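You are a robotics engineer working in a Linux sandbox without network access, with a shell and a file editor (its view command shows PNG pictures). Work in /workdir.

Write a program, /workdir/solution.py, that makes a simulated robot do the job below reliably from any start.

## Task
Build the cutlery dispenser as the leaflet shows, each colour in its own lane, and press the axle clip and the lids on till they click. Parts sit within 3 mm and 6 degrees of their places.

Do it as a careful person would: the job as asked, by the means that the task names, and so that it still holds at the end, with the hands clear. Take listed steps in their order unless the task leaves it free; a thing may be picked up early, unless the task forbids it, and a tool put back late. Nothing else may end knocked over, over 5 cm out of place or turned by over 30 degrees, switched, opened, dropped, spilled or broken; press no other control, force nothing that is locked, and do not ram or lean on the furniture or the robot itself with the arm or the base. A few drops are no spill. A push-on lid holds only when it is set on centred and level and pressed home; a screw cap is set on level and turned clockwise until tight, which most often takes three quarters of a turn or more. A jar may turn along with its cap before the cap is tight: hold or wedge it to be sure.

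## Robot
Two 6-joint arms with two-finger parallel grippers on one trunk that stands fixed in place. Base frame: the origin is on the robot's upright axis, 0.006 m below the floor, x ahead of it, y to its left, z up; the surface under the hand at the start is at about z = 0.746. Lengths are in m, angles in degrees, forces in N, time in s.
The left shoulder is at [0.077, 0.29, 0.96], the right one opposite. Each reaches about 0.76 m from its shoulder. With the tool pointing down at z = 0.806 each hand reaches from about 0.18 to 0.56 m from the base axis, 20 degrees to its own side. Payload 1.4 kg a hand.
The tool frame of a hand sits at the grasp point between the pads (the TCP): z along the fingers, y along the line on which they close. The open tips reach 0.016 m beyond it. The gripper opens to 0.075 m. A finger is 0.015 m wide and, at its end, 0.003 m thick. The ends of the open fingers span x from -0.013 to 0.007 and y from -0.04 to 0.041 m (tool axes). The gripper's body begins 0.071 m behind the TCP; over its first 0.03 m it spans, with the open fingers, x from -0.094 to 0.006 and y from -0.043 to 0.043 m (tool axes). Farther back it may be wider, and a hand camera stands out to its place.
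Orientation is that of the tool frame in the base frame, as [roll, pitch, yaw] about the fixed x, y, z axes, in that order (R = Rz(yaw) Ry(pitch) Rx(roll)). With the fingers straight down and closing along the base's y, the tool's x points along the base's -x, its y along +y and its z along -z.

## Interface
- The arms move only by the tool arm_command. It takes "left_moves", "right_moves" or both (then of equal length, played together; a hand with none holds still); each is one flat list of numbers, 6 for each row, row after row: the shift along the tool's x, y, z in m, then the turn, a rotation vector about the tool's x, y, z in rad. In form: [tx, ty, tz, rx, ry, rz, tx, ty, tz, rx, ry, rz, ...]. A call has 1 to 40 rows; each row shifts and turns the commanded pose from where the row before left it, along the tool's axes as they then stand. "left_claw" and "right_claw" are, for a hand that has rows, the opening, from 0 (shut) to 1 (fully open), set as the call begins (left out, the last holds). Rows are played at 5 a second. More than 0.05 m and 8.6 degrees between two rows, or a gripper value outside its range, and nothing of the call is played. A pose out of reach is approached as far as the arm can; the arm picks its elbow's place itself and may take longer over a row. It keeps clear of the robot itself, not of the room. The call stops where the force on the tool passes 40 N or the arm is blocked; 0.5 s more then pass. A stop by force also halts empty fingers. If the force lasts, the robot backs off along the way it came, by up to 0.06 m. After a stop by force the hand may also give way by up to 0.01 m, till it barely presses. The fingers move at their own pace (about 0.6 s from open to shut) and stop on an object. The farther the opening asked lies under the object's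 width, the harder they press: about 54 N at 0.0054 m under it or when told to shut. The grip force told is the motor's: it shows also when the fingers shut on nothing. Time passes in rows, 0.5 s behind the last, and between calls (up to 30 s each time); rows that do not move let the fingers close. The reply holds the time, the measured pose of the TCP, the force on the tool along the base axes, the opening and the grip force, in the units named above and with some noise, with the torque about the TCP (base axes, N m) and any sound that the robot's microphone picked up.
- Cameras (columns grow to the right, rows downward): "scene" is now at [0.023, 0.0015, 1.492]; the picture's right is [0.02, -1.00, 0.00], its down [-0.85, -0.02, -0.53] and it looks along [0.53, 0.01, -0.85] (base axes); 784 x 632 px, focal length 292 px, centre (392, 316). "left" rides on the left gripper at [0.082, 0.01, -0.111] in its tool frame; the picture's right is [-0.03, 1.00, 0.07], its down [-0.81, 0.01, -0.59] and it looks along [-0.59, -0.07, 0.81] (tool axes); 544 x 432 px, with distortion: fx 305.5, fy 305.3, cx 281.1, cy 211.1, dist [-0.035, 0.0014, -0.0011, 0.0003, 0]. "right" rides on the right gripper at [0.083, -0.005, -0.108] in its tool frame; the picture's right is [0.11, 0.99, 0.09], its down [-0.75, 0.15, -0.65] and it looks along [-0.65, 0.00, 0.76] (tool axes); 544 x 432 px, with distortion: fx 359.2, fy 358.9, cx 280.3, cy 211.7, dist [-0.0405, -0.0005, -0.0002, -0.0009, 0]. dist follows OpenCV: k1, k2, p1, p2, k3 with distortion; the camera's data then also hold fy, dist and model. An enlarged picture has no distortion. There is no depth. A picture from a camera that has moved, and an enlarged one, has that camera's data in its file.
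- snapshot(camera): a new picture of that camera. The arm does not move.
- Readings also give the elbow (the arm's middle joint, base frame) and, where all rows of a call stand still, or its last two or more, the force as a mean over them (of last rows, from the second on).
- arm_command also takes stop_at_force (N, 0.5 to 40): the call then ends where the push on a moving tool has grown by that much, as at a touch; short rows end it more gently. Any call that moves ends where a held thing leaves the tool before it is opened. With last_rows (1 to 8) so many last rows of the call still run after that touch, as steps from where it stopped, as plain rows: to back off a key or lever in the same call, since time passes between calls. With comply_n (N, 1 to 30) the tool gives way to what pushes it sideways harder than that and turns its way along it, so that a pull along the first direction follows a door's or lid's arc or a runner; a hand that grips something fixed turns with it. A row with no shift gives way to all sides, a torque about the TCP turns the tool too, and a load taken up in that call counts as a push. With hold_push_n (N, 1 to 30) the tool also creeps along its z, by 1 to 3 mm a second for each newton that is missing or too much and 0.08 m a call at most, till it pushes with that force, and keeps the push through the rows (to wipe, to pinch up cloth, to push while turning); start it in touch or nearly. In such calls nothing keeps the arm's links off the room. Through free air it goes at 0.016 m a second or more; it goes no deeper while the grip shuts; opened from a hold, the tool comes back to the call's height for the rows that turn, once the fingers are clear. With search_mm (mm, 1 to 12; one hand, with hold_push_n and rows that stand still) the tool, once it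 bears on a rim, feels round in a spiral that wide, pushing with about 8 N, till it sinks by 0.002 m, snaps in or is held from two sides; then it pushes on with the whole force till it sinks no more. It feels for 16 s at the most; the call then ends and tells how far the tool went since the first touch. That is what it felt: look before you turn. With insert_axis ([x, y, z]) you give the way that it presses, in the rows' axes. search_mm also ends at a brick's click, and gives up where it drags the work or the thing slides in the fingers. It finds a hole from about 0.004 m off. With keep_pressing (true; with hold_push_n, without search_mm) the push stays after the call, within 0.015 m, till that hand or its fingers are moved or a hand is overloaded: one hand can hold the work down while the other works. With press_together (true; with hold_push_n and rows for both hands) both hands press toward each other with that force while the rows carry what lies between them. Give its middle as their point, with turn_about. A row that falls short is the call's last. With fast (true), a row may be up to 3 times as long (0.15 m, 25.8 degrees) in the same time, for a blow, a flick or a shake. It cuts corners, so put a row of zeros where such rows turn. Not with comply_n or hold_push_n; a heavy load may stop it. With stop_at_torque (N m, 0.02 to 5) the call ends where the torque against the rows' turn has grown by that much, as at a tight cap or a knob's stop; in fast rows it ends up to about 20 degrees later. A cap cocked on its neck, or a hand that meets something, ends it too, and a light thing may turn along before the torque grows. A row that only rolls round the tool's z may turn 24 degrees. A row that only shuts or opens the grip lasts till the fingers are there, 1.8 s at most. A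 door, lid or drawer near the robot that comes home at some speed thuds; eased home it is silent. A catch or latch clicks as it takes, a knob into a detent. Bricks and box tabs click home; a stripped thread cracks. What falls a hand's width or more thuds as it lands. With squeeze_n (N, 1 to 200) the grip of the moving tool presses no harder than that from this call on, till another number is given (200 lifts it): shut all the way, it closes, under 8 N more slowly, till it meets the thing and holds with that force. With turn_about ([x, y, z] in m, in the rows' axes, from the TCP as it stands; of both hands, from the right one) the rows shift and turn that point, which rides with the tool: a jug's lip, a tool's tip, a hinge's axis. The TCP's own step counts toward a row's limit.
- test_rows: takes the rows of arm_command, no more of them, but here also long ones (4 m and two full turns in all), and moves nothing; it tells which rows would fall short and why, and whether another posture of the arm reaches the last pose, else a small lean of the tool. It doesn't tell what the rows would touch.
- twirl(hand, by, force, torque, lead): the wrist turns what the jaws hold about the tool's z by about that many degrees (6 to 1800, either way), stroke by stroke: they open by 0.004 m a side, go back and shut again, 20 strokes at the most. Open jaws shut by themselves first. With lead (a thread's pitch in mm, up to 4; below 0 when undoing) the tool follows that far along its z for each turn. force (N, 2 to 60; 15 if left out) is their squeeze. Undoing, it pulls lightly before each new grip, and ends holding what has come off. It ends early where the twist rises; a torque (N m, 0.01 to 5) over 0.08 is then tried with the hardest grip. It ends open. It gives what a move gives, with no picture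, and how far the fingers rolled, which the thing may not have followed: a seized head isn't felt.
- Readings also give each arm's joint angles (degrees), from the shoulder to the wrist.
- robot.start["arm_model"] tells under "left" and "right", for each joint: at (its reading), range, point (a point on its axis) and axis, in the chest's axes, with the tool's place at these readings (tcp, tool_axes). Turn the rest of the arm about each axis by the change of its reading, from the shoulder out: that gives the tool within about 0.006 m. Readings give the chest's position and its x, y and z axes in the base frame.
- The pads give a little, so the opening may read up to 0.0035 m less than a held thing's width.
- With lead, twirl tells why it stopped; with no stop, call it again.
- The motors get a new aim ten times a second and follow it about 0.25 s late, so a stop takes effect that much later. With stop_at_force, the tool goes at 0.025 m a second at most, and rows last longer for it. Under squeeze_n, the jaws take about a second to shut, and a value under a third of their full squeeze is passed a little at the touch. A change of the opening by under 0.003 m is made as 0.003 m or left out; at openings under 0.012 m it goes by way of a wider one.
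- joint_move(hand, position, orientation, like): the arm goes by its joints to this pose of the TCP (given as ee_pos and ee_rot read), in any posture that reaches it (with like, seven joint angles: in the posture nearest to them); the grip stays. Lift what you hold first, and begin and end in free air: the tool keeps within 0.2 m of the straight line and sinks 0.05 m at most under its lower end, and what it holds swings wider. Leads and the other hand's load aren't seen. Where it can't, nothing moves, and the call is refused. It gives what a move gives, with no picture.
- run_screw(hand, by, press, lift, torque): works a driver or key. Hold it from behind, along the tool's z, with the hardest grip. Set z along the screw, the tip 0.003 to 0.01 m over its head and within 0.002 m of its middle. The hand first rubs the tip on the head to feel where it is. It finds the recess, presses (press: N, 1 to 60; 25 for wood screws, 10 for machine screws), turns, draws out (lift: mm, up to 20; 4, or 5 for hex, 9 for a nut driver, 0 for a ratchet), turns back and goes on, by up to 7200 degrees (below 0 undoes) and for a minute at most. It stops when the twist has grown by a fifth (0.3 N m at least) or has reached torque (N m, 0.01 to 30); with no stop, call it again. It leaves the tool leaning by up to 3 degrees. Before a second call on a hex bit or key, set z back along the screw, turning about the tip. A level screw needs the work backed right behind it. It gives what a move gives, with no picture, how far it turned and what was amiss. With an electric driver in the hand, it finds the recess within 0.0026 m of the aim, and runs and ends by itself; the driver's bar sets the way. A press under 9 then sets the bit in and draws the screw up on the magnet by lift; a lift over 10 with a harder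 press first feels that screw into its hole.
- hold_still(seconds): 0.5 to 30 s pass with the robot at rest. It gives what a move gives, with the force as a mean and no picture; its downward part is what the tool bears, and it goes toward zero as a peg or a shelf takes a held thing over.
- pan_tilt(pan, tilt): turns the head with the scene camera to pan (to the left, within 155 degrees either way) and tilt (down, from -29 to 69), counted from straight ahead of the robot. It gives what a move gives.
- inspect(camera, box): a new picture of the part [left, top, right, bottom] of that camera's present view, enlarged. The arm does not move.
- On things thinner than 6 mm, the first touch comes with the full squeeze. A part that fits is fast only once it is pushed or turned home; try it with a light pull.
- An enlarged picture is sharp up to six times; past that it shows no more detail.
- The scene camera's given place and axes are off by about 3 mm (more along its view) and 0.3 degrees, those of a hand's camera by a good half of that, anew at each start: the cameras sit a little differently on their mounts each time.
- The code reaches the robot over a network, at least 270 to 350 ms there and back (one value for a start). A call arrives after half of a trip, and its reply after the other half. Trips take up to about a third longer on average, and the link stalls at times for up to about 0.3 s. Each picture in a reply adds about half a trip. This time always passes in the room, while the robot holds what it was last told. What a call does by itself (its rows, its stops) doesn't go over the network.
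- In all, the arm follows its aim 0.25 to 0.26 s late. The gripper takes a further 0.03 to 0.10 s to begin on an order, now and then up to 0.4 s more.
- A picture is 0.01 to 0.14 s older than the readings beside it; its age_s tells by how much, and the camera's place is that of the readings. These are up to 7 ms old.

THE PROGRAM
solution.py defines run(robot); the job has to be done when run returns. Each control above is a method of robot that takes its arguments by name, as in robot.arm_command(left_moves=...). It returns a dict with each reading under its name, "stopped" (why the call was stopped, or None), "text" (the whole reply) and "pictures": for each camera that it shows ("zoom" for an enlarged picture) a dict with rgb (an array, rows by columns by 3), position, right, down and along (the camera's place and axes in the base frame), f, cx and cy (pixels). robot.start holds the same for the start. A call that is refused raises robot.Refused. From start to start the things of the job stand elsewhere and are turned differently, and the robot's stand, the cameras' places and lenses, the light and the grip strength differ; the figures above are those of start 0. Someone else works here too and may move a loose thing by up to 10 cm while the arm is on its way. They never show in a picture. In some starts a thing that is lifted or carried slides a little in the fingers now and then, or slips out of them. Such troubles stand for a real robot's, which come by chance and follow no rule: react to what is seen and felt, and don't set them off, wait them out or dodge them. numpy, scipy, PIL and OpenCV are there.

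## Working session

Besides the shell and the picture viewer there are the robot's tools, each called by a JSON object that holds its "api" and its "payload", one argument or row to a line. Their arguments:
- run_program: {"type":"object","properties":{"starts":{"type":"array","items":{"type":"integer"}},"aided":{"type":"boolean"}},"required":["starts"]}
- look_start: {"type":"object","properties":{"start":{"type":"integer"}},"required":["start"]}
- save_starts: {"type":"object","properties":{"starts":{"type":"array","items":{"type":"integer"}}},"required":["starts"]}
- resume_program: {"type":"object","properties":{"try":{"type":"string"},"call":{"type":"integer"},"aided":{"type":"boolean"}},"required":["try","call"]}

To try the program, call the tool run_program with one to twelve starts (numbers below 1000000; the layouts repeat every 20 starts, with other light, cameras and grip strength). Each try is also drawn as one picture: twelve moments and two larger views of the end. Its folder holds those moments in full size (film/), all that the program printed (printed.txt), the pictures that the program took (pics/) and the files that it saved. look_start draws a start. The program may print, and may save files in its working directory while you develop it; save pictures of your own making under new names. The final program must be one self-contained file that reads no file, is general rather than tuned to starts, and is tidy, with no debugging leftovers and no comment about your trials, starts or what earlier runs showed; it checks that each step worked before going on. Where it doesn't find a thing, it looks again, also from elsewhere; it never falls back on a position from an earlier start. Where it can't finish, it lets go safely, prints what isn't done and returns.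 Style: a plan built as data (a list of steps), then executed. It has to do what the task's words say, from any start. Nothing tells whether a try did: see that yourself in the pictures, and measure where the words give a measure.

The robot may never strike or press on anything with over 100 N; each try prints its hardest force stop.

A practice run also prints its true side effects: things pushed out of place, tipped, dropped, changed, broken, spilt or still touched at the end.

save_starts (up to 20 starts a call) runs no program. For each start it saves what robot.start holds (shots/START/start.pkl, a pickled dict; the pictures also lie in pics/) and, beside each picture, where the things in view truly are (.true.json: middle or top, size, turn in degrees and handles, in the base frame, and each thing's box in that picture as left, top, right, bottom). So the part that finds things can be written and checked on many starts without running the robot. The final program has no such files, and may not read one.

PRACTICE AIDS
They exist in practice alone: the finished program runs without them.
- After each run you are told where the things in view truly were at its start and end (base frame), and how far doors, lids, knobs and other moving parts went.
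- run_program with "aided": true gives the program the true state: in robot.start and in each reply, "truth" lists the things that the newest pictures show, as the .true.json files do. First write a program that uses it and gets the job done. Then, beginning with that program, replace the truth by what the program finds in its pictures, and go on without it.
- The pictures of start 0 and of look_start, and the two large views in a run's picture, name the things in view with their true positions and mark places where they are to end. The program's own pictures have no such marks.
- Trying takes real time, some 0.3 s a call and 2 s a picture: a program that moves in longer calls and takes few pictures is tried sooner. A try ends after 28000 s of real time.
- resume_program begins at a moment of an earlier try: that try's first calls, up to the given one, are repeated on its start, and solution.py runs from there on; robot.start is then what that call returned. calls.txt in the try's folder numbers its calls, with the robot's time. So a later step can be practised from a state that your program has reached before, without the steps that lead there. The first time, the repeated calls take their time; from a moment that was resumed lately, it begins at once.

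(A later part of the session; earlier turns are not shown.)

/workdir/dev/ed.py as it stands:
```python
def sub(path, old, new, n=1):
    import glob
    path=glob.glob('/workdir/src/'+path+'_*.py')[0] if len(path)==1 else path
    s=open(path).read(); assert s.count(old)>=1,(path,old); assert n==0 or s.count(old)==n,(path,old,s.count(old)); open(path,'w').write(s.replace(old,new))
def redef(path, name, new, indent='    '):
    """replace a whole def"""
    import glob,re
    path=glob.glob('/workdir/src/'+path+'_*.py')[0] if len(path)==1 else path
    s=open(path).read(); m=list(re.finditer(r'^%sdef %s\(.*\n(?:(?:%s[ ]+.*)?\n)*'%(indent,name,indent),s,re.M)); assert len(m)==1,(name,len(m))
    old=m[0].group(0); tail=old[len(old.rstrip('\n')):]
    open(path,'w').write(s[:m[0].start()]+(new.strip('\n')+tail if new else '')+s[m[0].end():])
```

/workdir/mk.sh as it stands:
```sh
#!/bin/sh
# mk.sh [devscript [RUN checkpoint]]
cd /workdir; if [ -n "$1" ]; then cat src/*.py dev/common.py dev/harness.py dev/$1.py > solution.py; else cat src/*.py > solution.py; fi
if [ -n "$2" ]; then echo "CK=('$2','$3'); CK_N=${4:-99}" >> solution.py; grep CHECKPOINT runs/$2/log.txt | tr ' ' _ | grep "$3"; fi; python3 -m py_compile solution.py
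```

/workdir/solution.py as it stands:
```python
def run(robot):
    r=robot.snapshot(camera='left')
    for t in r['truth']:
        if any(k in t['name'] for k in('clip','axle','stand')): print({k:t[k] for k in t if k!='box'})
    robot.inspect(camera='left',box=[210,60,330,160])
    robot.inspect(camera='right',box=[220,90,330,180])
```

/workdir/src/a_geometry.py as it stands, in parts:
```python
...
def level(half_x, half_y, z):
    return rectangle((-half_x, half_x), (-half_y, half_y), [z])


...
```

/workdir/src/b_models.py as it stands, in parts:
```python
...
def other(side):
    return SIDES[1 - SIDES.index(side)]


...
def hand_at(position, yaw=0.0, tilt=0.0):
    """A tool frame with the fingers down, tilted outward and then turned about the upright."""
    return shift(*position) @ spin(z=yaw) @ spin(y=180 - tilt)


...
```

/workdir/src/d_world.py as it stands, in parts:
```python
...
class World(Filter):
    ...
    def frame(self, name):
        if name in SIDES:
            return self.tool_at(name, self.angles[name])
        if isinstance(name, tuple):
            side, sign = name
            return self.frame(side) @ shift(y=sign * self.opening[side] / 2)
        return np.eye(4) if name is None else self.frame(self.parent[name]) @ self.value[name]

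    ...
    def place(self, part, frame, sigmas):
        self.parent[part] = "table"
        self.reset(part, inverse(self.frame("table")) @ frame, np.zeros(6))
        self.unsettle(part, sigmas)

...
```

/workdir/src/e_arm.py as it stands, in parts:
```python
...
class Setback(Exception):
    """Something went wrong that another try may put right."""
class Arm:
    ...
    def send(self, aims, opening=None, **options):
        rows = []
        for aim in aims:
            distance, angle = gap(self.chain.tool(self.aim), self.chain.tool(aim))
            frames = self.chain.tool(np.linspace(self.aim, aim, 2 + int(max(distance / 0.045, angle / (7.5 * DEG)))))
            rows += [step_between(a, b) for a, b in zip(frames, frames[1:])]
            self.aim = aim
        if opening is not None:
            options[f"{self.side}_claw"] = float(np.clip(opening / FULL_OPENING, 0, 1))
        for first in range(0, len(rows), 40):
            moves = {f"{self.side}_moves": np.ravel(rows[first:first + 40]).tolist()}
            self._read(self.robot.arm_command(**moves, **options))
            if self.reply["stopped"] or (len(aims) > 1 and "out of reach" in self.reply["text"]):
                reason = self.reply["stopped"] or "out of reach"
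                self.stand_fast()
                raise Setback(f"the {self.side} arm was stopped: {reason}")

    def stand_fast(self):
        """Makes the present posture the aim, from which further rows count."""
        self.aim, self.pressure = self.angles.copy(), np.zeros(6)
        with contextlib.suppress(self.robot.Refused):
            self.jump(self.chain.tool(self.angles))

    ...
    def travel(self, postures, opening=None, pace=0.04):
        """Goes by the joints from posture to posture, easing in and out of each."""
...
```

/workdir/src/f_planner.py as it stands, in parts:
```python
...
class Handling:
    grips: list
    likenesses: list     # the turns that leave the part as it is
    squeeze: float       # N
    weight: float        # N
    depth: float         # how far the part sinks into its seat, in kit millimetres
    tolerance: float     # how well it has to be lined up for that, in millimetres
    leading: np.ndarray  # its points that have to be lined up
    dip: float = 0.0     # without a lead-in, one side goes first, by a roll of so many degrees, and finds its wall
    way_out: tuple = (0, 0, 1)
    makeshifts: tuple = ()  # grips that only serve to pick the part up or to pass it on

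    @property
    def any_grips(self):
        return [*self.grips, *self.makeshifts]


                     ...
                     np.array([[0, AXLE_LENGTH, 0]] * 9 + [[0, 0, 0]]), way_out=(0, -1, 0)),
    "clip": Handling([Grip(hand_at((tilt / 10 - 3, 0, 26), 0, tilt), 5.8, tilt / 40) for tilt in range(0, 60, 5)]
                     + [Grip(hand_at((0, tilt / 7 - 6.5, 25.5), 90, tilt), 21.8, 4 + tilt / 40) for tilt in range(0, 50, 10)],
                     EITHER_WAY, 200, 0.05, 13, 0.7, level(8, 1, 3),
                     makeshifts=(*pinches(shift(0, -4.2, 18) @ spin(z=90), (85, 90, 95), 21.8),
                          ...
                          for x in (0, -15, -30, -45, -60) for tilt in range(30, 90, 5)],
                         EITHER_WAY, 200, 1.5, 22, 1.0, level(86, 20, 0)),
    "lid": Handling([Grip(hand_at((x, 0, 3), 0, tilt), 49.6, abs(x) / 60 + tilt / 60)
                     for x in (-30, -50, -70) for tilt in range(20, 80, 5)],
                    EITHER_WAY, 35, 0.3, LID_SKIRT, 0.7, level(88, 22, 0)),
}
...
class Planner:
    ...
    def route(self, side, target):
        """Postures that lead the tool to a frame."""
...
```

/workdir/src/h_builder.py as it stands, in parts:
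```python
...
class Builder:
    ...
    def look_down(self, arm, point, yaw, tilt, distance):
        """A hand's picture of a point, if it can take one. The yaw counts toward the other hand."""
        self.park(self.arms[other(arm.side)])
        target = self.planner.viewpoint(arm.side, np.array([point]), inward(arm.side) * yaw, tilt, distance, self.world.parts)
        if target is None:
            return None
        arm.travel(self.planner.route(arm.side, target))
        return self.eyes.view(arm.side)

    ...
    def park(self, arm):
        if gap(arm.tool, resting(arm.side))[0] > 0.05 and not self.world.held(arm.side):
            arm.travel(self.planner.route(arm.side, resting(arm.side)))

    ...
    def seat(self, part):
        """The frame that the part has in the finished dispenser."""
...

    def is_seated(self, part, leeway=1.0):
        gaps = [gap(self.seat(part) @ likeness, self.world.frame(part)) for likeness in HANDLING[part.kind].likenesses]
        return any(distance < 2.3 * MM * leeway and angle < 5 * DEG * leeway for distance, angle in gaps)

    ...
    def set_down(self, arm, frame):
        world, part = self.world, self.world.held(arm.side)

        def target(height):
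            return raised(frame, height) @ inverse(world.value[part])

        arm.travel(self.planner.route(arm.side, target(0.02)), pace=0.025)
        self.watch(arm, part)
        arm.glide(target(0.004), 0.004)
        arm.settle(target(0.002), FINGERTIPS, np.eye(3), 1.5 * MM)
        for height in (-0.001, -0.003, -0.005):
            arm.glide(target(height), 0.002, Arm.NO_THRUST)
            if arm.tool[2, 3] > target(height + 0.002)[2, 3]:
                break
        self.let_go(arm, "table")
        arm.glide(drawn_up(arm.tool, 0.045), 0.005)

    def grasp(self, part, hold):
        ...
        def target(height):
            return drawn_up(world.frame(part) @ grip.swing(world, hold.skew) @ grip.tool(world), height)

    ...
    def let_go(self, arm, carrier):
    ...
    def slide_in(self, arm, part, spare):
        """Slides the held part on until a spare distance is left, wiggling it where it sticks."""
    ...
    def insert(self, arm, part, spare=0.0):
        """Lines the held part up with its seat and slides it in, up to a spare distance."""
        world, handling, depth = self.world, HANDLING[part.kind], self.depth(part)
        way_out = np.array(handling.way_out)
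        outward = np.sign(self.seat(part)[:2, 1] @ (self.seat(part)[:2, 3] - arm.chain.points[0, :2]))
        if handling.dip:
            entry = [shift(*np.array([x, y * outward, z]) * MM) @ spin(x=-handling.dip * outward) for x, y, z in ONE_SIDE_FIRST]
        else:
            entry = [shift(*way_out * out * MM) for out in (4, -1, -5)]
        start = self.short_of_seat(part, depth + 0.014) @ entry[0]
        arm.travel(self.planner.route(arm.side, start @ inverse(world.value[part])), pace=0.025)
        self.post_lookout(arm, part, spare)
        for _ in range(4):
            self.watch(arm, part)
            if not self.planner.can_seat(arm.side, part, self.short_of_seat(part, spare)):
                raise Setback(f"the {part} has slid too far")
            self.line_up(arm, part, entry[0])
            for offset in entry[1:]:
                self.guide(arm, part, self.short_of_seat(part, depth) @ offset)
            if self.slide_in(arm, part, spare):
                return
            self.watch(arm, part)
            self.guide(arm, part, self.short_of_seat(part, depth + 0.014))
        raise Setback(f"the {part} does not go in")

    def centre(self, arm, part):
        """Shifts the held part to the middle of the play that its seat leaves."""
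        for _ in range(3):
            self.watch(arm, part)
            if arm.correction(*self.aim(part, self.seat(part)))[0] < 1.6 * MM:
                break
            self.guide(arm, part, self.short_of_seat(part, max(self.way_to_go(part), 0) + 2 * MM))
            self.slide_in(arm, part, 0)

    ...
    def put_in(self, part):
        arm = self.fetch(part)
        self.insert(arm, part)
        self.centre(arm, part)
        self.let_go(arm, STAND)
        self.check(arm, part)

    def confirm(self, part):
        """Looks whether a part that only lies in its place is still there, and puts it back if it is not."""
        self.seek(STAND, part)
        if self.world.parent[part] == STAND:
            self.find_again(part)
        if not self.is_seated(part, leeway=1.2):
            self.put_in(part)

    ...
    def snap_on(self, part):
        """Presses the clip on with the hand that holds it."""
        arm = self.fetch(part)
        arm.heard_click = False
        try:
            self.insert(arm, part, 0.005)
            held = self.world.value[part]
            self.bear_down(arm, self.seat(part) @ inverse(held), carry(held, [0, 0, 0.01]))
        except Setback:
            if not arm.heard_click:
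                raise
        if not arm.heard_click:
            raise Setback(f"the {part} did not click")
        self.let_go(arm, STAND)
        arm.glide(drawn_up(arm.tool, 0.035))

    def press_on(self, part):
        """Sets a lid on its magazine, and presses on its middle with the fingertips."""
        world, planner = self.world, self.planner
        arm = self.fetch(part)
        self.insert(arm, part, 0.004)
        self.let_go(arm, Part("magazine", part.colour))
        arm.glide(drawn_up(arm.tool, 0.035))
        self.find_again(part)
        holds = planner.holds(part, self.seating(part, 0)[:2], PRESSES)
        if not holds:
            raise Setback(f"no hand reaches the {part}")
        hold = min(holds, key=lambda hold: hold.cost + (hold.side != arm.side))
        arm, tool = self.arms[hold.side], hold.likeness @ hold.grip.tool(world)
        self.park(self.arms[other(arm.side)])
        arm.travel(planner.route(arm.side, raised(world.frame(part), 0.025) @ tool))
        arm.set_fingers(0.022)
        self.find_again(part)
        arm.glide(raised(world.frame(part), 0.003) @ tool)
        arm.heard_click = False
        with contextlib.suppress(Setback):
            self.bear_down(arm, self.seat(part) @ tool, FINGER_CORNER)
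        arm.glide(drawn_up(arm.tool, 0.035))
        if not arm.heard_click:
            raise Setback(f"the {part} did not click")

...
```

View /workdir/tmp/m.jpg

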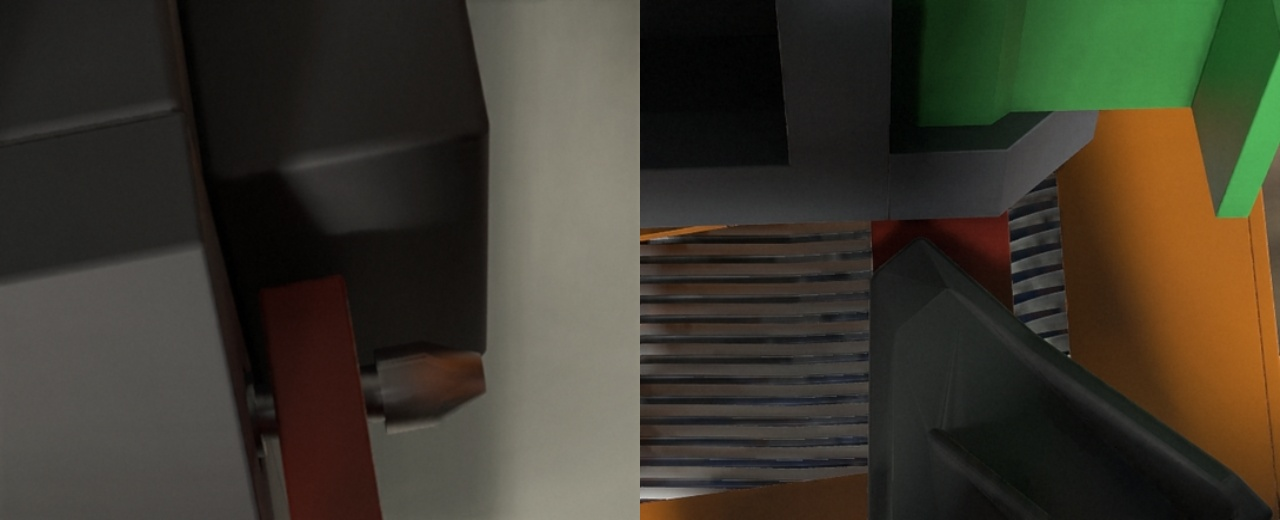

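{"api": "resume_program", "payload": {
  "try": "027_start29",
  "call": 374,
  "aided": true
}}

```text
start 29: the program ran to its end; ended at 711 s after 3 calls; force stops 0; side effects: dispenser stand is still touched; dispenser clip is still touched; picture: runs/029_start29/film.png
truly, at the start (base frame, m): dispenser stand middle [0.576, 0.054, 0.791], turned -100.0 degrees; catch tray middle [0.36, -0.279, 0.77], turned 102.0 degrees; green lever middle [0.424, 0.333, 0.776], turned -94.0 degrees; green magazine middle [0.578, 0.418, 0.817], turned -99.0 degrees; orange lever middle [0.419, 0.262, 0.776], turned -72.0 degrees; orange magazine middle [0.567, 0.249, 0.817], turned 94.0 degrees; blue lever middle [0.408, 0.409, 0.776], turned -93.0 degrees; blue magazine middle [0.581, 0.333, 0.817], turned 89.0 degrees; lever axle middle [0.435, -0.291, 0.776], turned -170.0 degrees; green magazine lid middle [0.539, -0.18, 0.766], turned 96.0 degrees; orange magazine lid middle [0.577, -0.359, 0.766], turned 99.0 degrees; blue magazine lid middle [0.565, -0.28, 0.766], turned 95.0 degrees; axle clip middle [0.387, -0.415, 0.78], turned -80.0 degrees; axle board middle [0.502, -0.279, 0.763], turned -80.0 degrees; magazine board middle [0.52, 0.334, 0.757], turned -91.0 degrees
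truly, at the end (base frame, m): dispenser stand middle [0.576, 0.054, 0.791], turned -100.0 degrees; catch tray middle [0.454, 0.064, 0.768], turned -100.0 degrees; green lever middle [0.507, 0.128, 0.828], turned -100.0 degrees; green magazine middle [0.578, 0.418, 0.817], turned -99.0 degrees; orange lever middle [0.496, 0.058, 0.828], turned -100.0 degrees; orange magazine middle [0.567, 0.249, 0.817], turned 94.0 degrees; blue lever middle [0.483, -0.012, 0.828], turned -100.0 degrees; blue magazine middle [0.581, 0.333, 0.817], turned 89.0 degrees; lever axle middle [0.513, 0.055, 0.818], turned 170.0 degrees; green magazine lid middle [0.539, -0.18, 0.766], turned 96.0 degrees; axle clip middle [0.533, 0.171, 0.833], turned -100.0 degrees; magazine board middle [0.52, 0.334, 0.757], turned -91.0 degrees; axle board middle [0.502, -0.279, 0.763], turned -80.0 degrees; cutlery dispenser leaflet middle [0.923, -0.033, 0.881], turned -79.0 degrees
{'name': 'dispenser stand', 'centre': [0.576, 0.054, 0.791], 'size': [0.247, 0.323, 0.085], 'yaw': -100.0, 'tilt': 0, 'foot_top_z': [0.748, 0.833]}
{'name': 'lever axle', 'centre': [0.513, 0.055, 0.818], 'size': [0.019, 0.019, 0.262], 'yaw': 170.0, 'tilt': 90, 'foot_top_z': [0.807, 0.83]}
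{'name': 'axle clip', 'centre': [0.533, 0.171, 0.833], 'size': [0.006, 0.024, 0.045], 'yaw': -100.0, 'tilt': 0, 'foot_top_z': [0.811, 0.856]}
{'name': 'axle board', 'centre': [0.502, -0.279, 0.763], 'size': [0.269, 0.344, 0.03], 'yaw': -80.0, 'tilt': 0, 'foot_top_z': [0.748, 0.778]}
```

```bash
cd /workdir && python3 -c "
import cv2,glob,numpy as np
f=sorted(glob.glob('runs/029_start29/pics/*zoom*.png')); cv2.imwrite('tmp/m.jpg',np.hstack([cv2.resize(cv2.imread(x),(640,520)) for x in f]))"
```

```text
(no output)
```

View /workdir/tmp/m.jpg

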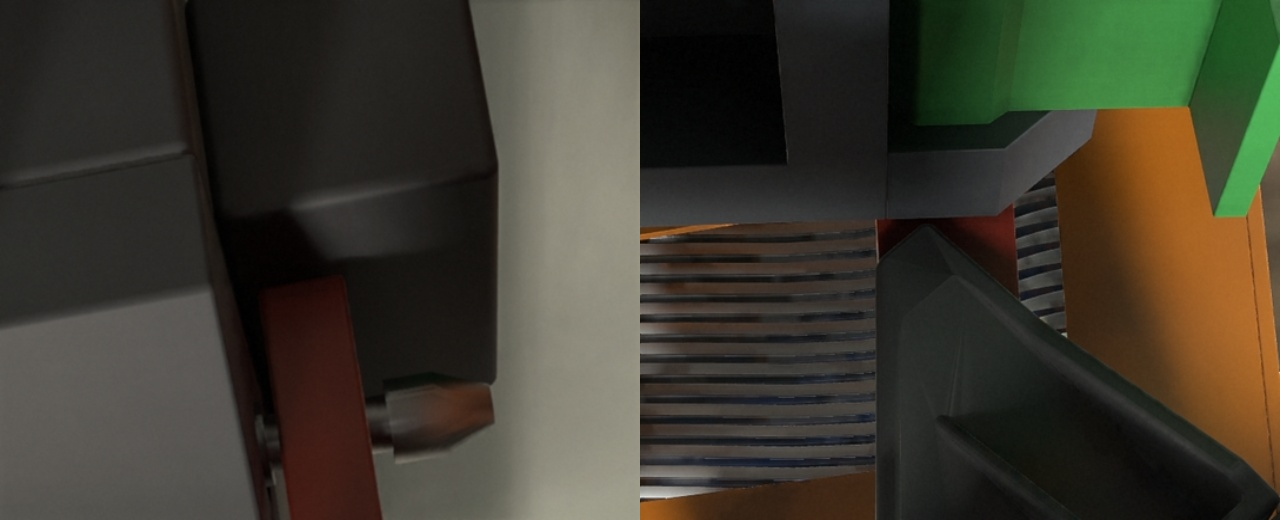

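```bash
cd /workdir && W=230 ./lg 027_start24 735 845 'fit' | head -80
```

```text
 737 mv l 3 F [-6 6 0] [-2.4 0.2 21.9 0.2 0.4 0.1]
 737 watch [-2.4 0.8 22 0.3 0.2 0.1] sd [0.5 0.5 0.5 0.2 0.3 0.2]
 741 mv l 2 F [-4 4 -1] [0.2 -0.5 27 0.1 -0.5 0]
 743 mv l 2 F [-4 4 0] [1.3 -1.1 28.6 -0.1 -0.8 0.1]
 744 mv l 2 F [-6 6 0] [-0.8 0.8 24 0.6 -0.1 0]
 746 mv l 2 F [-5 4 0] [-0.6 0.6 24.1 0.5 -0.2 0.1]
 746 settled 0.93
 746 watch [-0.9 0.9 23.8 0.5 -0.1 0] sd [0.5 0.5 0.4 0.2 0.3 0.2]
 750 mv l 2 T0 F [-6 5 0] [-0.6 0.1 18.7 0.4 0 0.1]
 752 mv l 2 T0 F [-4 3 0] [1.6 -1.3 18.5 -0.1 -0.7 0.1]
 752 slide_in left blue magazine 0.0000
 754 mv l 2 T0 F [-4 4 -2] [1.5 -1.2 17.8 0.1 -0.6 0]
 755 mv l 2 T0 F [-3 4 0] [-1.1 -0.4 7.8 0.7 0.1 0]
 757 mv l 2 T0 F [-6 4 -1] [-0.1 -0.4 0.3 0.8 0 0.1]
 757 centre left blue magazine
 757 watch [-0.7 -0.4 -0.3 0.9 0.1 0] sd [0.5 0.4 0.4 0.2 0.3 0.2]
 757 let_go left stand
 761 TEXT ["left hand out of reach, approached as far as the arm can: row 1 (row 1: the arm can't take that pose from this posture; short by 0.0 m and 3.0 degrees)"] None
 761 fingers (np.float64(0.0533774322894489),) 0.0533 0.1
 761 check left blue magazine
 764 mv l 5 F [-1 0 -1] 
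 764 find_again blue magazine
 764 SEATED blue magazine True [-0.9 -0.3 -0.8 -0.2 0.3 -0.3] true [-0.4 -0.5 0.8 0 0 0]
 764 CHECKPOINT put_in_orange magazine call 391
 764 put_in orange magazine
 764 fetch orange magazine
 764 take_stock
 772 TEXT ['left hand out of reach, approached as far as the arm can: row 30 (row 30: joint 4 at its end (1 is at the shoulder); short by 0.011 m and 2.0 degrees)'] None
 773 SAY put in the orange magazine: the left arm was stopped: out of reach
 773 recover
 773 withdraw left
 773 withdraw right
 773 put_in orange magazine
 773 fetch orange magazine
 773 take_stock
 776 mv l 4 F [2 2 2] 
 780 mv r 16 F [3 -2 2] 
 780 grasp orange magazine left 2.6 grip([-60 0 84] z[0.94 0 -0.34] c5.2)
 788 mv l 18 F [-2 0 2] 
 790 mv l 2 F [-2 1 2] 
 793 mv l 4 F [0 0 3] 
 795 mv l 2 F [0 0 2] 
 795 settled 1.01
 795 close_on left orange magazine grip([-60 0 84] z[0.94 0 -0.34] c5.2)
 797 fingers (0, 200) 0.0413 50.1
 797 lift left
 798 mv l 1 T0 F [2 0 -4] [-126.1 280.6 -37.6 -0.1 0.3 3.1]
 800 mv l 2 T0 F [-1 -1 -4] [-121.7 281.5 -23.9 0 -0.5 3.2]
 802 mv l 3 T0 F [0 0 -5] [-122 281.3 -2 0 -0.7 3.2]
 802 insert left orange magazine
 812 mv l 29 F [-5 5 -1] [-1.4 2.2 35.5 0.1 0.4 0.1]
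 812 post_lookout left orange magazine 0.0000
 812 watch [-0.5 2.9 36.5 0.1 -0.2 0.1] sd [1.8 1.5 1.5 0.4 1 0.8]
 815 mv l 3 F [-6 4 -1] [-1.2 1.6 22.8 0.3 0.5 0.1]
 815 watch [-1.6 1.9 22.6 0.3 0.4 0.2] sd [1.5 1.2 1.2 0.3 0.8 0.8]
 818 mv l 2 F [-6 5 -1] [-0.5 -0.1 24.1 0 0.2 0]
 818 settled 0.58
 818 watch [-0.6 0.4 24.2 0 0.1 0.1] sd [1.4 1.1 1.1 0.3 0.7 0.7]
 820 mv l 2 T0 F [-5 4 -1] [0.5 -0.6 19.9 0 0.1 0]
 822 mv l 2 T0 F [-3 2 0] [1.1 -0.9 19.3 -0.1 -0.1 0]
 822 slide_in left orange magazine 0.0000
 823 mv l 2 T0 F [-4 4 0] [0.7 -0.5 13.7 0.2 0.2 0]
 825 mv l 2 T0 F [-3 2 0] [1.7 -1.3 8.8 0.1 0.1 0]
 827 mv l 2 T0 F [-2 3 0] [1.3 -0.8 3.3 0.4 0.3 -0.1]
 828 mv l 2 T0 F [-4 2 -1] [1.3 -1.1 2.4 0.4 0.3 -0.1]
 830 mv l 2 T0 F [-6 4 2] [1.6 -1.5 1.7 0.5 0.3 0]
 832 mv l 2 T1 F [-3 2 2] [1.5 -0.7 1.8 0.6 0.3 -0.1]
 833 mv l 2 T2 F [-2 2 3] [1.5 -0.2 1.3 0.8 0.3 -0.1]
 833 centre left orange magazine
 833 watch [1.2 -0.7 1.6 0.8 0.3 -0.1] sd [1.1 0.4 0.8 0.2 0.6 0.2]
 833 let_go left stand
 837 mv l 3 T0 F [-6 5 0] [2 -1.9 2.7 0.6 0.3 0]
 837 push l [0 0 0] F [-5.9, 4.8, 0.2] tip [607.4 -50.3 885] rot [0.1 -0.1 -0.2] [2 -1.9 2.7 0.6 0.3 0]
 838 fingers (np.float64(0.053374784265644154),) 0.0531 0.1
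 838 check left orange magazine
 840 mv l 5 F [0 0 -2] 
 840 find_again orange magazine
 840 SEATED orange magazine False [2 -1.9 2.2 0.1 -0.2 -0.3] true [1.2 -1.5 1.8 0 0 0]
 840 SAY put in the orange magazine: the orange magazine is not in its place
 840 recover
```

```bash
cd /workdir && E=1 ./lg 027_start24 755 777 'fit|TEXT' | grep mv; ./lg 027_start34 1018 1042 | tail -22; grep -h TEXT runs/02[3-7]*/log.txt | grep -v snap | cut -c1-200 | head -20
```

```text
 755 mv l 2 T0 err [-0.1 -0.5 0 0.1 -0.2 0] F [-3 4 0] [-1.1 -0.4 7.8 0.7 0.1 0]
 757 mv l 2 T0 err [0 0 0.2 -0.2 -0.1 -0.4] F [-6 4 -1] [-0.1 -0.4 0.3 0.8 0 0.1]
 764 mv l 5 err [0.1 -3.1 10.9 -10.3 -0.3 0.2] F [-1 0 -1] 
 776 mv l 4 err [0.4 0.2 -0.1 0.8 0 0.4] F [2 2 2] 
1025 mv l 2 T0 F [1 -2 -3] [1.8 -1.2 3.9 1.2 0.1 0.1]
1025 slide_in left green magazine 0
1026 mv l 2 T0 F [0 0 0] [1.5 -1.2 2.7 1.3 0.2 0.1]
1028 mv l 2 T0 F [0 0 0] [1.4 -1.4 2.6 1.3 0.2 0]
1030 mv l 2 T0 F [-2 0 1] [1.3 -1.2 2.4 1.3 0.2 0]
1031 mv l 2 T1 F [-3 4 1] [2.1 -1 2.3 1.3 0.2 0.1]
1033 mv l 2 T2 F [-1 1 1] [1.3 -0.7 1.9 1.4 0.2 0]
1034 mv l 2 T2 F [-2 3 3] [1.1 -4.1 1.5 0.7 0.2 0.1]
1034 let_go left stand
1036 mv l 3 T0 F [-2 1 1] [2.1 -2.6 2.3 0.8 0 0.4]
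1036 push l [0 0 0] F [-2.0, 1.4, 0.7] tip [521.9 -75.3 912.4] rot [-0.3 -0.2 -0.1] [2.1 -2.6 2.3 0.8 0 0.4]
1038 fingers (np.float64(0.05920485365400434),) 0.059 0.2
1038 check left green magazine
1040 mv l 5 F [0 0 -1] 
1040 find_again green magazine
1040 fit #220 orange ma 0.58 (l0.59/206) d3.3 a0.2, blue maga 0.31
1040 fit #220 green mag 0.82 (l0.81/132) d2.5 a0.8
1040 fit #220 green mag 0.84 (l0.84/85) d10.8 a4.0
1040 SEATED green magazine False [2.4 -0.3 0.2 0.1 0 0.1] true [-100.6 240.5 -52.1 0 0 2]
1040 SAY put in the green magazine: the green magazine is not in its place
1040 recover
1040 withdraw left
 117      TEXT ["left hand out of reach, approached as far as the arm can: row 25 (row 25: the arm would meet the robot's body; short by 0.004 m and 1.0 degrees)"] None
 146      TEXT ["left hand out of reach, approached as far as the arm can: row 6 (row 6: the arm would meet the robot's body; short by 0.004 m and 0.0 degrees)"] None
 295     TEXT ["left hand out of reach, approached as far as the arm can: row 1 (row 1: the arm can't take that pose from this posture; short by 0.0 m and 3.0 degrees)"] None
1222     TEXT ['stopped in row 7 (right hand): the held thing left the tool; the commanded pose is now the measured one'] stopped in row 7 (right hand): the held thing left the tool; the commanded pos
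 761     TEXT ["left hand out of reach, approached as far as the arm can: row 1 (row 1: the arm can't take that pose from this posture; short by 0.0 m and 3.0 degrees)"] None
 772      TEXT ['left hand out of reach, approached as far as the arm can: row 30 (row 30: joint 4 at its end (1 is at the shoulder); short by 0.011 m and 2.0 degrees)'] None
```

```bash
cd /workdir && sed -n 1,215p src/d_world.py
```

```text
# ---------------------------------------------------------------- what is known of the scene

def spreads(millimetres, degrees):
    return np.r_[np.broadcast_to(millimetres, 3) * MM, np.broadcast_to(degrees, 3) * DEG]


class Filter:
    """Named values, each a vector or a frame, with one covariance over all of them."""

    def __init__(self):
        self.value, self.slot = {}, {}
        self.covariance = np.zeros((0, 0))

    def reset(self, key, value, sigmas):
        if key not in self.slot:
            self.slot[key] = len(self.covariance) + np.arange(len(sigmas))
            self.covariance = np.pad(self.covariance, (0, len(sigmas)))
        self.value[key] = value
        self.covariance[self.slot[key]] = self.covariance[:, self.slot[key]] = 0
        self.loosen(key, sigmas)

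    def loosen(self, key, sigmas):
        """Adds doubt: one standard deviation for each entry, or a matrix of such columns."""
        root = np.diag(sigmas) if np.ndim(sigmas) == 1 else sigmas
        self.covariance[np.ix_(self.slot[key], self.slot[key])] += root @ root.T

    def redefine(self, key, value, jacobian):
        """Makes a value a function of the present ones."""
        self.value[key] = value
        self.covariance[self.slot[key]] = jacobian @ self.covariance
        self.covariance[:, self.slot[key]] = self.covariance @ jacobian.T

    def picker(self, key):
        rows = np.zeros((len(self.slot[key]), len(self.covariance)))
        rows[np.arange(len(rows)), self.slot[key]] = 1
        return rows

    def stepped(self, values, step):
        return {key: nudged(value, step[self.slot[key]]) if value.ndim == 2 else value + step[self.slot[key]]
                for key, value in values.items()}

    def observe(self, jacobian, surprise, sigmas):
        shared = jacobian @ self.covariance
        gain = np.linalg.solve(shared @ jacobian.T + np.diag(np.square(sigmas)), shared).T
        self.value = self.stepped(self.value, gain @ surprise)
        self.covariance = self.covariance - gain @ shared


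class World(Filter):
    """The frames of hands, cameras and parts. A part's frame is kept relative to what carries it."""

    DRIFT = np.array([0.13, 0.13, 0.18, 0.2, 0.16, 0.14]) * DEG
    BACKLASH = np.array([0.15, 0, 0, 0, 0.06, 0.05]) * DEG
    SAG = np.array([0, 0.5, 0.5, 2, 4, 0]) * DEG
    GOOD_MATCH, SURE_MATCH = 0.5, 0.7

    def __init__(self, start):
        super().__init__()
        self.rng = np.random.default_rng(0)
        self.parent = {"table": None, "scene camera": None}
        self.chain, self.angles, self.opening, self.mount, self.backlash = {}, {}, {}, {}, {}
        self.first_places = {}
        self.reset("scale", np.ones(1), [0.05])
        self.reset("table", shift(z=0.742), spreads((0, 0, 8), (0.15, 0.15, 0)))
        for side in SIDES:
            self._add_arm(side, start)

    def _add_arm(self, side, start):
        chain = self.chain[side] = Chain(start["arm_model"][side], start["chest position"])
        self.angles[side] = np.radians(start[f"{side}_joint angles"])[JOINTS]
        self.backlash[side] = np.zeros(6)
        self.reset((side, "offsets"), np.zeros(6), np.array([0.6, 0.6, 0.6, 3.5, 1.8, 3]) * DEG)
        self.reset((side, "drift"), np.zeros(6), self.DRIFT)
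        self.reset((side, "sag"), self.SAG, self.SAG)
        self.reset((side, "base"), shift(*chain.points[0]), np.zeros(6))
        # The readings are about right at the fingertips, however far the wrist's angles are off.
        at_tips = np.linalg.solve(twists(shift(*chain.home_tool[:3, 3])), chain.screws(chain.HOME))
        at_tips[3:] = at_tips[:, :3] = 0
        self.redefine((side, "base"), self.value[side, "base"], -at_tips @ self.picker((side, "offsets")))
        self.loosen((side, "base"), spreads((4, 6, 3), (0.25, 0.3, 0)))
        self.read_arm(side, start)
        self.mount[side] = inverse(chain.tool(self.angles[side])) @ camera_frame(start["pictures"][side])
        self.parent[f"{side} camera"] = side
        self.reset(f"{side} camera", self.mount[side], spreads((1.7, 1.7, 3), 0.2))

    # ---- readings

    def read_arm(self, side, reply):
        rotation = Rotation.from_euler("xyz", reply[f"{side}_ee_rot"], degrees=True).as_matrix()
        self.opening[side] = reply[f"{side}_gripper_width"]
        self._read_tool(side, pose(rotation, reply[f"{side}_ee_pos"]), np.radians(reply[f"{side}_joint angles"])[JOINTS])

    def read_view(self, view):
        if view.camera in SIDES:
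            self._read_tool(view.camera, view.given @ inverse(self.mount[view.camera]), self.angles[view.camera])
        elif "scene camera" not in self.value:
            self.reset("scene camera", view.given, spreads((3, 3, 5), 0.3))

    def _read_tool(self, side, frame, angles):
        chain, key = self.chain[side], (side, "drift")
        tool = chain.tool(angles)
        weights = 1 / spreads(0.1, 0.05)
        rates = np.linalg.solve(twists(tool), chain.screws(angles)) * weights[:, None]
        angles = angles + np.linalg.solve(rates.T @ rates + np.eye(6) / (0.3 * DEG) ** 2,
                                          rates.T @ (weights * step_between(tool, frame)))
        travel, self.angles[side] = angles - self.angles[side], angles
        self.backlash[side] = np.clip(self.backlash[side] - 0.7 * travel, -self.BACKLASH, self.BACKLASH)
        moved = np.maximum(np.abs(travel) - 0.08 * DEG, 0)
        memory = np.exp(-moved.sum() / (60 * DEG) - np.minimum(moved, self.BACKLASH) / (1.5 * DEG))
        self.redefine(key, memory * self.value[key], memory[:, None] * self.picker(key))
        self.loosen(key, self.DRIFT * np.sqrt(1 - memory ** 2))

    # ---- frames

    @property
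    def scale(self):
        return self.value["scale"][0]

    @property
    def parts(self):
        return [name for name in self.parent if isinstance(name, Part) and self.knows(name)]

    @property
    def laid_out(self):
        return {part: self.frame("table") @ place for part, place in self.first_places.items()}

    def knows(self, name):
        return not isinstance(name, Part) or (name in self.parent and self.knows(self.parent[name]))

    def sized(self, frame):
        """A frame whose position is in the kit's nominal millimetres, in metres."""
        return pose(frame[:3, :3], frame[:3, 3] * self.scale * MM)

    def levers(self, side, angles):
        """The lever on which the hand's weight works at each joint."""
        chain = self.chain[side]
        screws = chain.screws(angles)
        return -(screws[:3].T + np.cross(screws[3:].T, carry(chain.tool(angles), [-0.04, 0, -0.09])))[:, 2]

    def joint_errors(self, side, angles):
        return (self.value[side, "offsets"] + self.value[side, "drift"] + self.backlash[side]
                + self.value[side, "sag"] * self.levers(side, angles))

    def footing(self, side):
        return self.value[side, "base"] @ shift(*-self.chain[side].points[0])

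    def posture(self, side, tools):
        """The readings at which the tool truly is at a frame, or at each of some frames close together."""
        true = self.chain[side].solve(inverse(self.footing(side)) @ tools)
        return true - self.joint_errors(side, np.nan_to_num(true.reshape(-1, 6)[-1]) - self.value[side, "offsets"])

    def links(self, side, angles):
        errors = self.joint_errors(side, np.reshape(angles, (-1, 6))[-1])
        return self.footing(side) @ self.chain[side].links(angles + errors)

    def tool_at(self, side, angles):
        return self.links(side, angles)[..., -1, :, :] @ self.chain[side].home_tool

    def frame(self, name):
        if name in SIDES:
            return self.tool_at(name, self.angles[name])
        if isinstance(name, tuple):
            side, sign = name
            return self.frame(side) @ shift(y=sign * self.opening[side] / 2)
        return np.eye(4) if name is None else self.frame(self.parent[name]) @ self.value[name]

    def jacobian(self, name):
        """How a frame moves in the base frame with each of the filter's entries."""
        if name is None:
            return np.zeros((6, len(self.covariance)))
        if isinstance(name, tuple):
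            return self.jacobian(name[0])
        if name not in SIDES:
            return self.jacobian(self.parent[name]) + twists(self.frame(name)) @ self.picker(name)
        angles = self.angles[name]
        by_joint = twists(self.footing(name)) @ self.chain[name].screws(angles + self.joint_errors(name, angles))
        joints = (self.picker((name, "offsets")) + self.picker((name, "drift"))
                  + self.levers(name, angles)[:, None] * self.picker((name, "sag")))
        return by_joint @ joints + twists(self.value[name, "base"]) @ self.picker((name, "base"))

    def doubt(self, name, relative_to, point=(0, 0, 0)):
        """The standard deviations of a point's place and of the turn, along the other frame's axes."""
        axes = pose(self.frame(relative_to)[:3, :3], carry(self.frame(name), point))
        rates = np.linalg.solve(twists(axes), self.jacobian(name) - self.jacobian(relative_to))
        return np.sqrt(np.abs(np.diag(rates @ self.covariance @ rates.T)))

    def place(self, part, frame, sigmas):
        self.parent[part] = "table"
        self.reset(part, inverse(self.frame("table")) @ frame, np.zeros(6))
        self.unsettle(part, sigmas)

    def unsettle(self, part, sigmas, axes=None):
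        """Adds doubt along and about some axes; if none are given, upright ones through the part's middle."""
        frame = self.frame(part)
        axes = shift(*carry(frame, part.shape.middle * self.scale)) if axes is None else axes
        self.loosen(part, np.linalg.solve(twists(frame), twists(axes)) * sigmas)

    def attach(self, part, carrier):
        frame = self.frame(part)
        self.redefine(part, inverse(self.frame(carrier)) @ frame,
                      np.linalg.solve(twists(frame), self.jacobian(part) - self.jacobian(carrier)))
        self.parent[part] = carrier

    def reframe(self, part, change):
        """Moves a part's frame, as to another one in which it looks the same."""
        self.redefine(part, self.value[part] @ change, twists(inverse(change)) @ self.picker(part))

    def forget(self, part):
        self.parent.pop(part, None)

    def held(self, side):
        return next((part for part in self.parts if self.parent[part] == side), None)
```

```bash
cd /workdir && sed -n 215,350p src/d_world.py; sed -n 140,212p src/b_models.py
```

```text
    # ---- solids

    def enlarged(self, frames):
        return frames * [self.scale, self.scale, self.scale, 1]

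    def hand_solids(self, side, tool, opening):
        solids = {(side, sign): (shape, tool @ shift(y=sign * opening / 2)) for sign, shape in FINGERS.items()}
        return {**solids, (side, "palm"): (PALM, tool), f"{side} camera": (CAMERA_CASE, tool @ self.mount[side])}

    def arm_solids(self, side, angles=None, opening=None):
        """The arm's shapes by name, each with its frame in one posture or its frames in many."""
        chain = self.chain[side]
        links = self.links(side, self.angles[side] if angles is None else angles)
        solids = self.hand_solids(side, links[..., -1, :, :] @ chain.home_tool,
                                  self.opening[side] if opening is None else opening)
        for joint, shape in LIMBS.items():
            solids[side, "limb", joint] = shape, links[..., joint, :, :] @ shift(*chain.points[joint])
        return solids

    def solids(self):
        parts = {part: (part.shape, self.enlarged(self.frame(part))) for part in self.parts}
        return {**parts, **self.arm_solids("left"), **self.arm_solids("right")}

    def is_borne(self, part):
        """Whether the part lies on the table, or else over the stand."""
        corners = carry(self.frame(part), part.shape.corners * self.scale)
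        if corners[:, 2].min() < self.frame("table")[2, 3] + 0.03:
            return corners[:, 0].mean() < WORK_AREA[:, 0].max() - 0.07
        if not self.knows(STAND):
            return False
        x, y, _ = carry(inverse(self.frame(STAND)), corners.mean(0)) / self.scale / MM
        return FRONT - 15 < x < POCKET_BACK and abs(y) < SIDE

    def overlaps(self, part):
        inside = carry(self.frame(part), (part.shape.probes + part.shape.middle) / 2 * self.scale)
        return any(known.shape.distance(carry(inverse(self.frame(known)), inside) / self.scale).min() < -4 * MM
                   for known in self.parts if known not in (part, TRAY) and (part != STAND or self.parent[known] == "table"))

    # ---- pictures

    def hidden(self, camera, eye, points, solids):
        """For each point, whether one of the solids lies between it and a camera at that place."""
        covered = np.zeros(len(points), bool)
        for name, (shape, frame) in solids.items():
            if name != f"{camera} camera" and len(points):
                margin = -0.4 if isinstance(name, Part) else 1.0 if shape in FINGERS.values() else 4.0
                shape, margin = (RAIL, 0) if name == (camera, "palm") else (shape, margin)
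                back = np.linalg.inv(frame)
                covered |= shape.hides(carry(back, eye[:3, 3]), carry(back, points), margin * MM)
        return covered

    def outline(self, view, name, solids):
        eye = self.frame(f"{view.camera} camera")
        others = {key: solid for key, solid in solids.items() if key != name}
        hidden = functools.partial(self.hidden, view.camera, eye, solids=others)
        if isinstance(name, Part):
            return Outline(view, eye, name.shape, self.frame(name), self.scale, name.colour, hidden)
        return Outline(view, eye, FINGERS[name[1]], self.frame(name), 1.0, "plain", hidden)

    def _sightings(self, views, names):
        solids, sightings = self.solids(), []
        for view, name in itertools.product(views, names):
            outline = self.outline(view, name, solids)
            if len(outline) >= 12:
                moves = self.jacobian(name) - self.jacobian(f"{view.camera} camera")
                sightings.append(Sighting(name, outline, np.vstack([moves, self.picker("scale") * isinstance(name, Part)])))
        return sightings

    def fit(self, views, names, keep=True):
        """Lays these things' models on some pictures. Returns, for each that shows, how well it matches."""
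        before, size = self.value, len(self.covariance)
        sightings = self._sightings(views, names)
        if not sightings:
            return {}
        variances, axes = np.linalg.eigh(self.covariance)
        step = search(sightings, axes * np.sqrt(np.abs(variances)), self.rng)
        for widths in ((4, 3), (2.5, 1.5), (1, 0.5)):
            self.value, centre = self.stepped(before, step), step
            sightings = self._sightings(views, names)
            for seen in sightings:
                seen.outline.find_edges(int(4 + 2 * widths[0]))
            for width in widths:
                information, pull, votes = np.zeros((size, size)), np.zeros(size), {}
                for seen in sightings:
                    weight, drag, score = seen.outline.evidence(seen.rates @ (step - centre), width)
                    votes[seen.name] = votes.get(seen.name, 0) + math.sqrt(len(seen.outline)) * np.array([score, 1])
                    if score > 0.35:
                        information += seen.rates.T @ weight @ seen.rates
                        pull += seen.rates.T @ drag
                narrowed = np.linalg.solve(np.eye(size) + self.covariance @ information, self.covariance)
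                step = narrowed @ (pull + information @ centre)
        scores = {name: total / count for name, (total, count) in votes.items()}
        self.value = before
        if keep and scores and max(scores.values()) > self.GOOD_MATCH:
            self.value, self.covariance = self.stepped(before, step), (narrowed + narrowed.T) / 2
        return scores

    def share_in_view(self, view, part):
        to_camera = inverse(self.frame(f"{view.camera} camera")) @ self.frame(part)
        return view.shows(view.project(carry(to_camera, part.shape.probes * self.scale))).mean()

    def unclaimed_tint(self, view, part):
        """The part's colour in the picture, less what other known parts account for."""
        tint = view.tint(part.colour).copy()
        if part == TRAY:
            tint *= view.hsv[2] > 0.6 * np.percentile(view.hsv[2], 90)
        to_camera = inverse(self.frame(f"{view.camera} camera"))
        for known in self.parts:
            if known != part and known.colour == part.colour and known != STAND:
                corners = view.project(carry(to_camera @ self.frame(known), known.shape.corners * self.scale))
                hull = cv2.convexHull(np.rint(corners).astype(np.int32))
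                cv2.polylines(cv2.fillConvexPoly(tint, hull, 0), [hull], True, 0, 3)
        return tint

    def spot(self, view, part, lying, sigmas):
        """Seeks a part all over the table. Returns the likely frames, each with how well it matches."""
        finds, eye = [], self.frame(f"{view.camera} camera")
        for frame in scan(view, eye, part, lying, self.scale, self.unclaimed_tint(view, part), self.rng):
            self.place(part, frame, sigmas)
            if self.is_borne(part) and not self.overlaps(part):
                finds.append((self.fit([view], [part], keep=False).get(part, 0) * self.share_in_view(view, part), frame))
        self.forget(part)
        return finds


FOUND = spreads((3, 3, 0.8), (0.4, 0.4, 3))
FALLEN = spreads(5, 4)
NUDGED = spreads((6, 6, 0.3), (0.2, 0.2, 4))
SLID = spreads((5, 0.4, 5), (0.7, 8, 0.7))
    3: Shape([box((-35, 100), (-36, 36), (-108, 35))], spacing=9),
}


def hand_at(position, yaw=0.0, tilt=0.0):
    """A tool frame with the fingers down, tilted outward and then turned about the upright."""
    return shift(*position) @ spin(z=yaw) @ spin(y=180 - tilt)


class Chain:
    """An arm's geometry: a swivel, three parallel hinges, a side hinge and a roll."""

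    HOME = np.radians([0, 0, 90, 90, 90, 0])
    STRAIGHT_ELBOW = 20 * DEG

    def __init__(self, model, chest):
        self.limits = np.radians(model["range"])[JOINTS]
        self.limits[2, 0] = self.STRAIGHT_ELBOW
        self.axes = unit(np.array(model["axis"])[JOINTS])
        self.points = np.array(model["point"])[JOINTS] + chest
        homing = self.links(2 * self.HOME - np.radians(model["at"])[JOINTS])
        self.axes, self.points = self._hinges(homing)
        self.home_tool = homing[-1] @ from_axes(model["tool_axes"], np.add(model["tcp"], chest))

    def _hinges(self, links):
        return (np.einsum("nij,nj->ni", links[:, :3, :3], self.axes),
                np.einsum("nij,nj->ni", links[:, :3, :3], self.points) + links[:, :3, 3])

    def links(self, angles):
        """How each link has moved from the home posture, for one posture or many."""
        vectors = (angles - self.HOME)[..., None] * self.axes
        moves = np.tile(np.eye(4), vectors.shape[:-1] + (1, 1))
        moves[..., :3, :3] = Rotation.from_rotvec(vectors.reshape(-1, 3)).as_matrix().reshape(vectors.shape + (3,))
        moves[..., :3, 3] = self.points - np.einsum("...nij,nj->...ni", moves[..., :3, :3], self.points)
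        for joint in range(1, 6):
            moves[..., joint, :, :] = moves[..., joint - 1, :, :] @ moves[..., joint, :, :]
        return moves

    def tool(self, angles):
        return self.links(angles)[..., -1, :, :] @ self.home_tool

    def screws(self, angles):
        """Columns: the tool's motion in the base frame for each joint."""
        axes, points = self._hinges(self.links(angles))
        return np.vstack([np.cross(points, axes).T, axes.T])

    def solve(self, frames):
        """The posture for one tool frame or many; not a number where it is too far."""
        def lean(vector):
            return math.atan2(vector[0], vector[2])

        swivel, shoulder, elbow, wrist, knuckle, _ = self.points
        upper, fore, drop = elbow - shoulder, wrist - elbow, wrist[2] - knuckle[2]
        moves = frames @ inverse(self.home_tool)
        centre = moves[..., :3, :3] @ (wrist - drop * UP) + moves[..., :3, 3] - swivel
        bearing = np.arctan2(centre[..., 1], centre[..., 0])
        rest = Rotation.from_rotvec(-bearing[..., None] * UP).as_matrix() @ moves[..., :3, :3]
        pitch = np.arctan2(rest[..., 0, 2], rest[..., 2, 2])
        out = np.hypot(centre[..., 0], centre[..., 1]) + drop * np.sin(pitch) - (shoulder - swivel)[0]
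        high = centre[..., 2] + drop * np.cos(pitch) - (shoulder - swivel)[2]
        a, b = np.linalg.norm(upper), np.linalg.norm(fore)
        cosine = (out ** 2 + high ** 2 - a * a - b * b) / (2 * a * b)
        bend = np.arccos(np.where(np.abs(cosine) < 1, cosine, np.nan))
        lift = np.arctan2(out, high) - np.arctan2(b * np.sin(bend), a + b * cosine) - lean(upper)
        bend = bend + lean(upper) - lean(fore)
        turns = np.stack([bearing, lift, bend, pitch - lift - bend, -np.arcsin(np.clip(rest[..., 1, 2], -1, 1)),
                          np.arctan2(rest[..., 1, 0], rest[..., 1, 1])], axis=-1)
        return self.HOME + turns * np.sign(self.axes.sum(1))

    def slack(self, angles):
        """How many degrees each posture keeps from the joints' limits."""
        room = np.minimum(angles - self.limits[:, 0], self.limits[:, 1] - angles).min(-1) / DEG
        return np.nan_to_num(room, nan=-90.0)
```

```bash
cd /workdir && cat > tmp/e.py <<'E'
exec(open('dev/ed.py').read())
sub('f','hand_at((tilt / 10 - 3, 0, 26), 0, tilt)','hand_at((tilt / 10 - 3, 0, 28.5), 0, tilt)')
sub('f','hand_at((0, tilt / 7 - 6.5, 25.5), 90, tilt)','hand_at((0, tilt / 7 - 6.5, 28), 90, tilt)')
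sub('f','''    way_out: tuple = (0, 0, 1)
''','''    catch: float = 0.0   # how far short of its seat it stops without a push, in millimetres
    leeway: float = 2.3  # how far off it may seem when it is in its seat, in millimetres
    way_out: tuple = (0, 0, 1)
''')
sub('f','EITHER_WAY, 200, 0.05, 13, 0.7, level(8, 1, 3),','EITHER_WAY, 200, 0.05, 13, 0.7, level(8, 1, 3), catch=5,')
sub('f','EITHER_WAY, 200, 1.5, 22, 1.0, level(86, 20, 0))','EITHER_WAY, 200, 1.5, 22, 1.0, level(86, 20, 0), leeway=5)')
sub('f','LID_SKIRT, 0.7, level(88, 22, 0))','LID_SKIRT, 0.7, level(88, 22, 0), catch=4)')
sub('h','''            if self.slide_in(arm, part, spare):
''','''            if self.slide_in(arm, part, spare + handling.catch * MM):
''')
sub('h','self.insert(arm, part, 0.005)','self.insert(arm, part)')
sub('h','self.insert(arm, part, 0.004)','self.insert(arm, part)')
sub('h','[0] < 1.6 * MM:','[0] < 0.7 * HANDLING[part.kind].leeway * MM:')
redef('h','is_seated','''    def is_seated(self, part, lenience=1.0):
        handling = HANDLING[part.kind]
        gaps = [gap(self.seat(part) @ likeness, self.world.frame(part)) for likeness in handling.likenesses]
        return any(distance < handling.leeway * MM * lenience and angle < 5 * DEG * lenience for distance, angle in gaps)
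''')
sub('h','self.is_seated(part, leeway=1.2)','self.is_seated(part, lenience=1.2)')
sub('h','''        arm.travel(self.planner.route(arm.side, target(0.02)), pace=0.025)
''','''        self.park(self.arms[other(arm.side)])
        arm.travel(self.planner.route(arm.side, target(0.02)), pace=0.025)
''')
sub('h','''        self.let_go(arm, "table")
''','''        self.let_go(arm, "table")
        world.place(part, frame, FOUND)
''')
sub('e','''            if self.reply["stopped"] or (len(aims) > 1 and "out of reach" in self.reply["text"]):
                reason = self.reply["stopped"] or "out of reach"
                self.stand_fast()
                raise Setback(f"the {self.side} arm was stopped: {reason}")
''','''            stopped, fell_short = self.reply["stopped"], "out of reach" in self.reply["text"]
            if stopped or fell_short:
                self.stand_fast()
            if stopped or (fell_short and len(aims) > 1):
                raise Setback(f"the {self.side} arm was stopped: {stopped or 'out of reach'}")
''')
E
python3 tmp/e.py; grep -n "def is_seated" -B2 -A7 src/h_builder.py; ./mk.sh try1
```

```text
111-        return to_go < self.depth(part) and gap(self.short_of_seat(part, to_go), self.world.frame(part))[0] < 0.01
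112-
113:    def is_seated(self, part, lenience=1.0):
114-        handling = HANDLING[part.kind]
115-        gaps = [gap(self.seat(part) @ likeness, self.world.frame(part)) for likeness in handling.likenesses]
116-        return any(distance < handling.leeway * MM * lenience and angle < 5 * DEG * lenience for distance, angle in gaps)
117-
118-    # ---- taking parts
119-
120-    def seating(self, part, spare):
```

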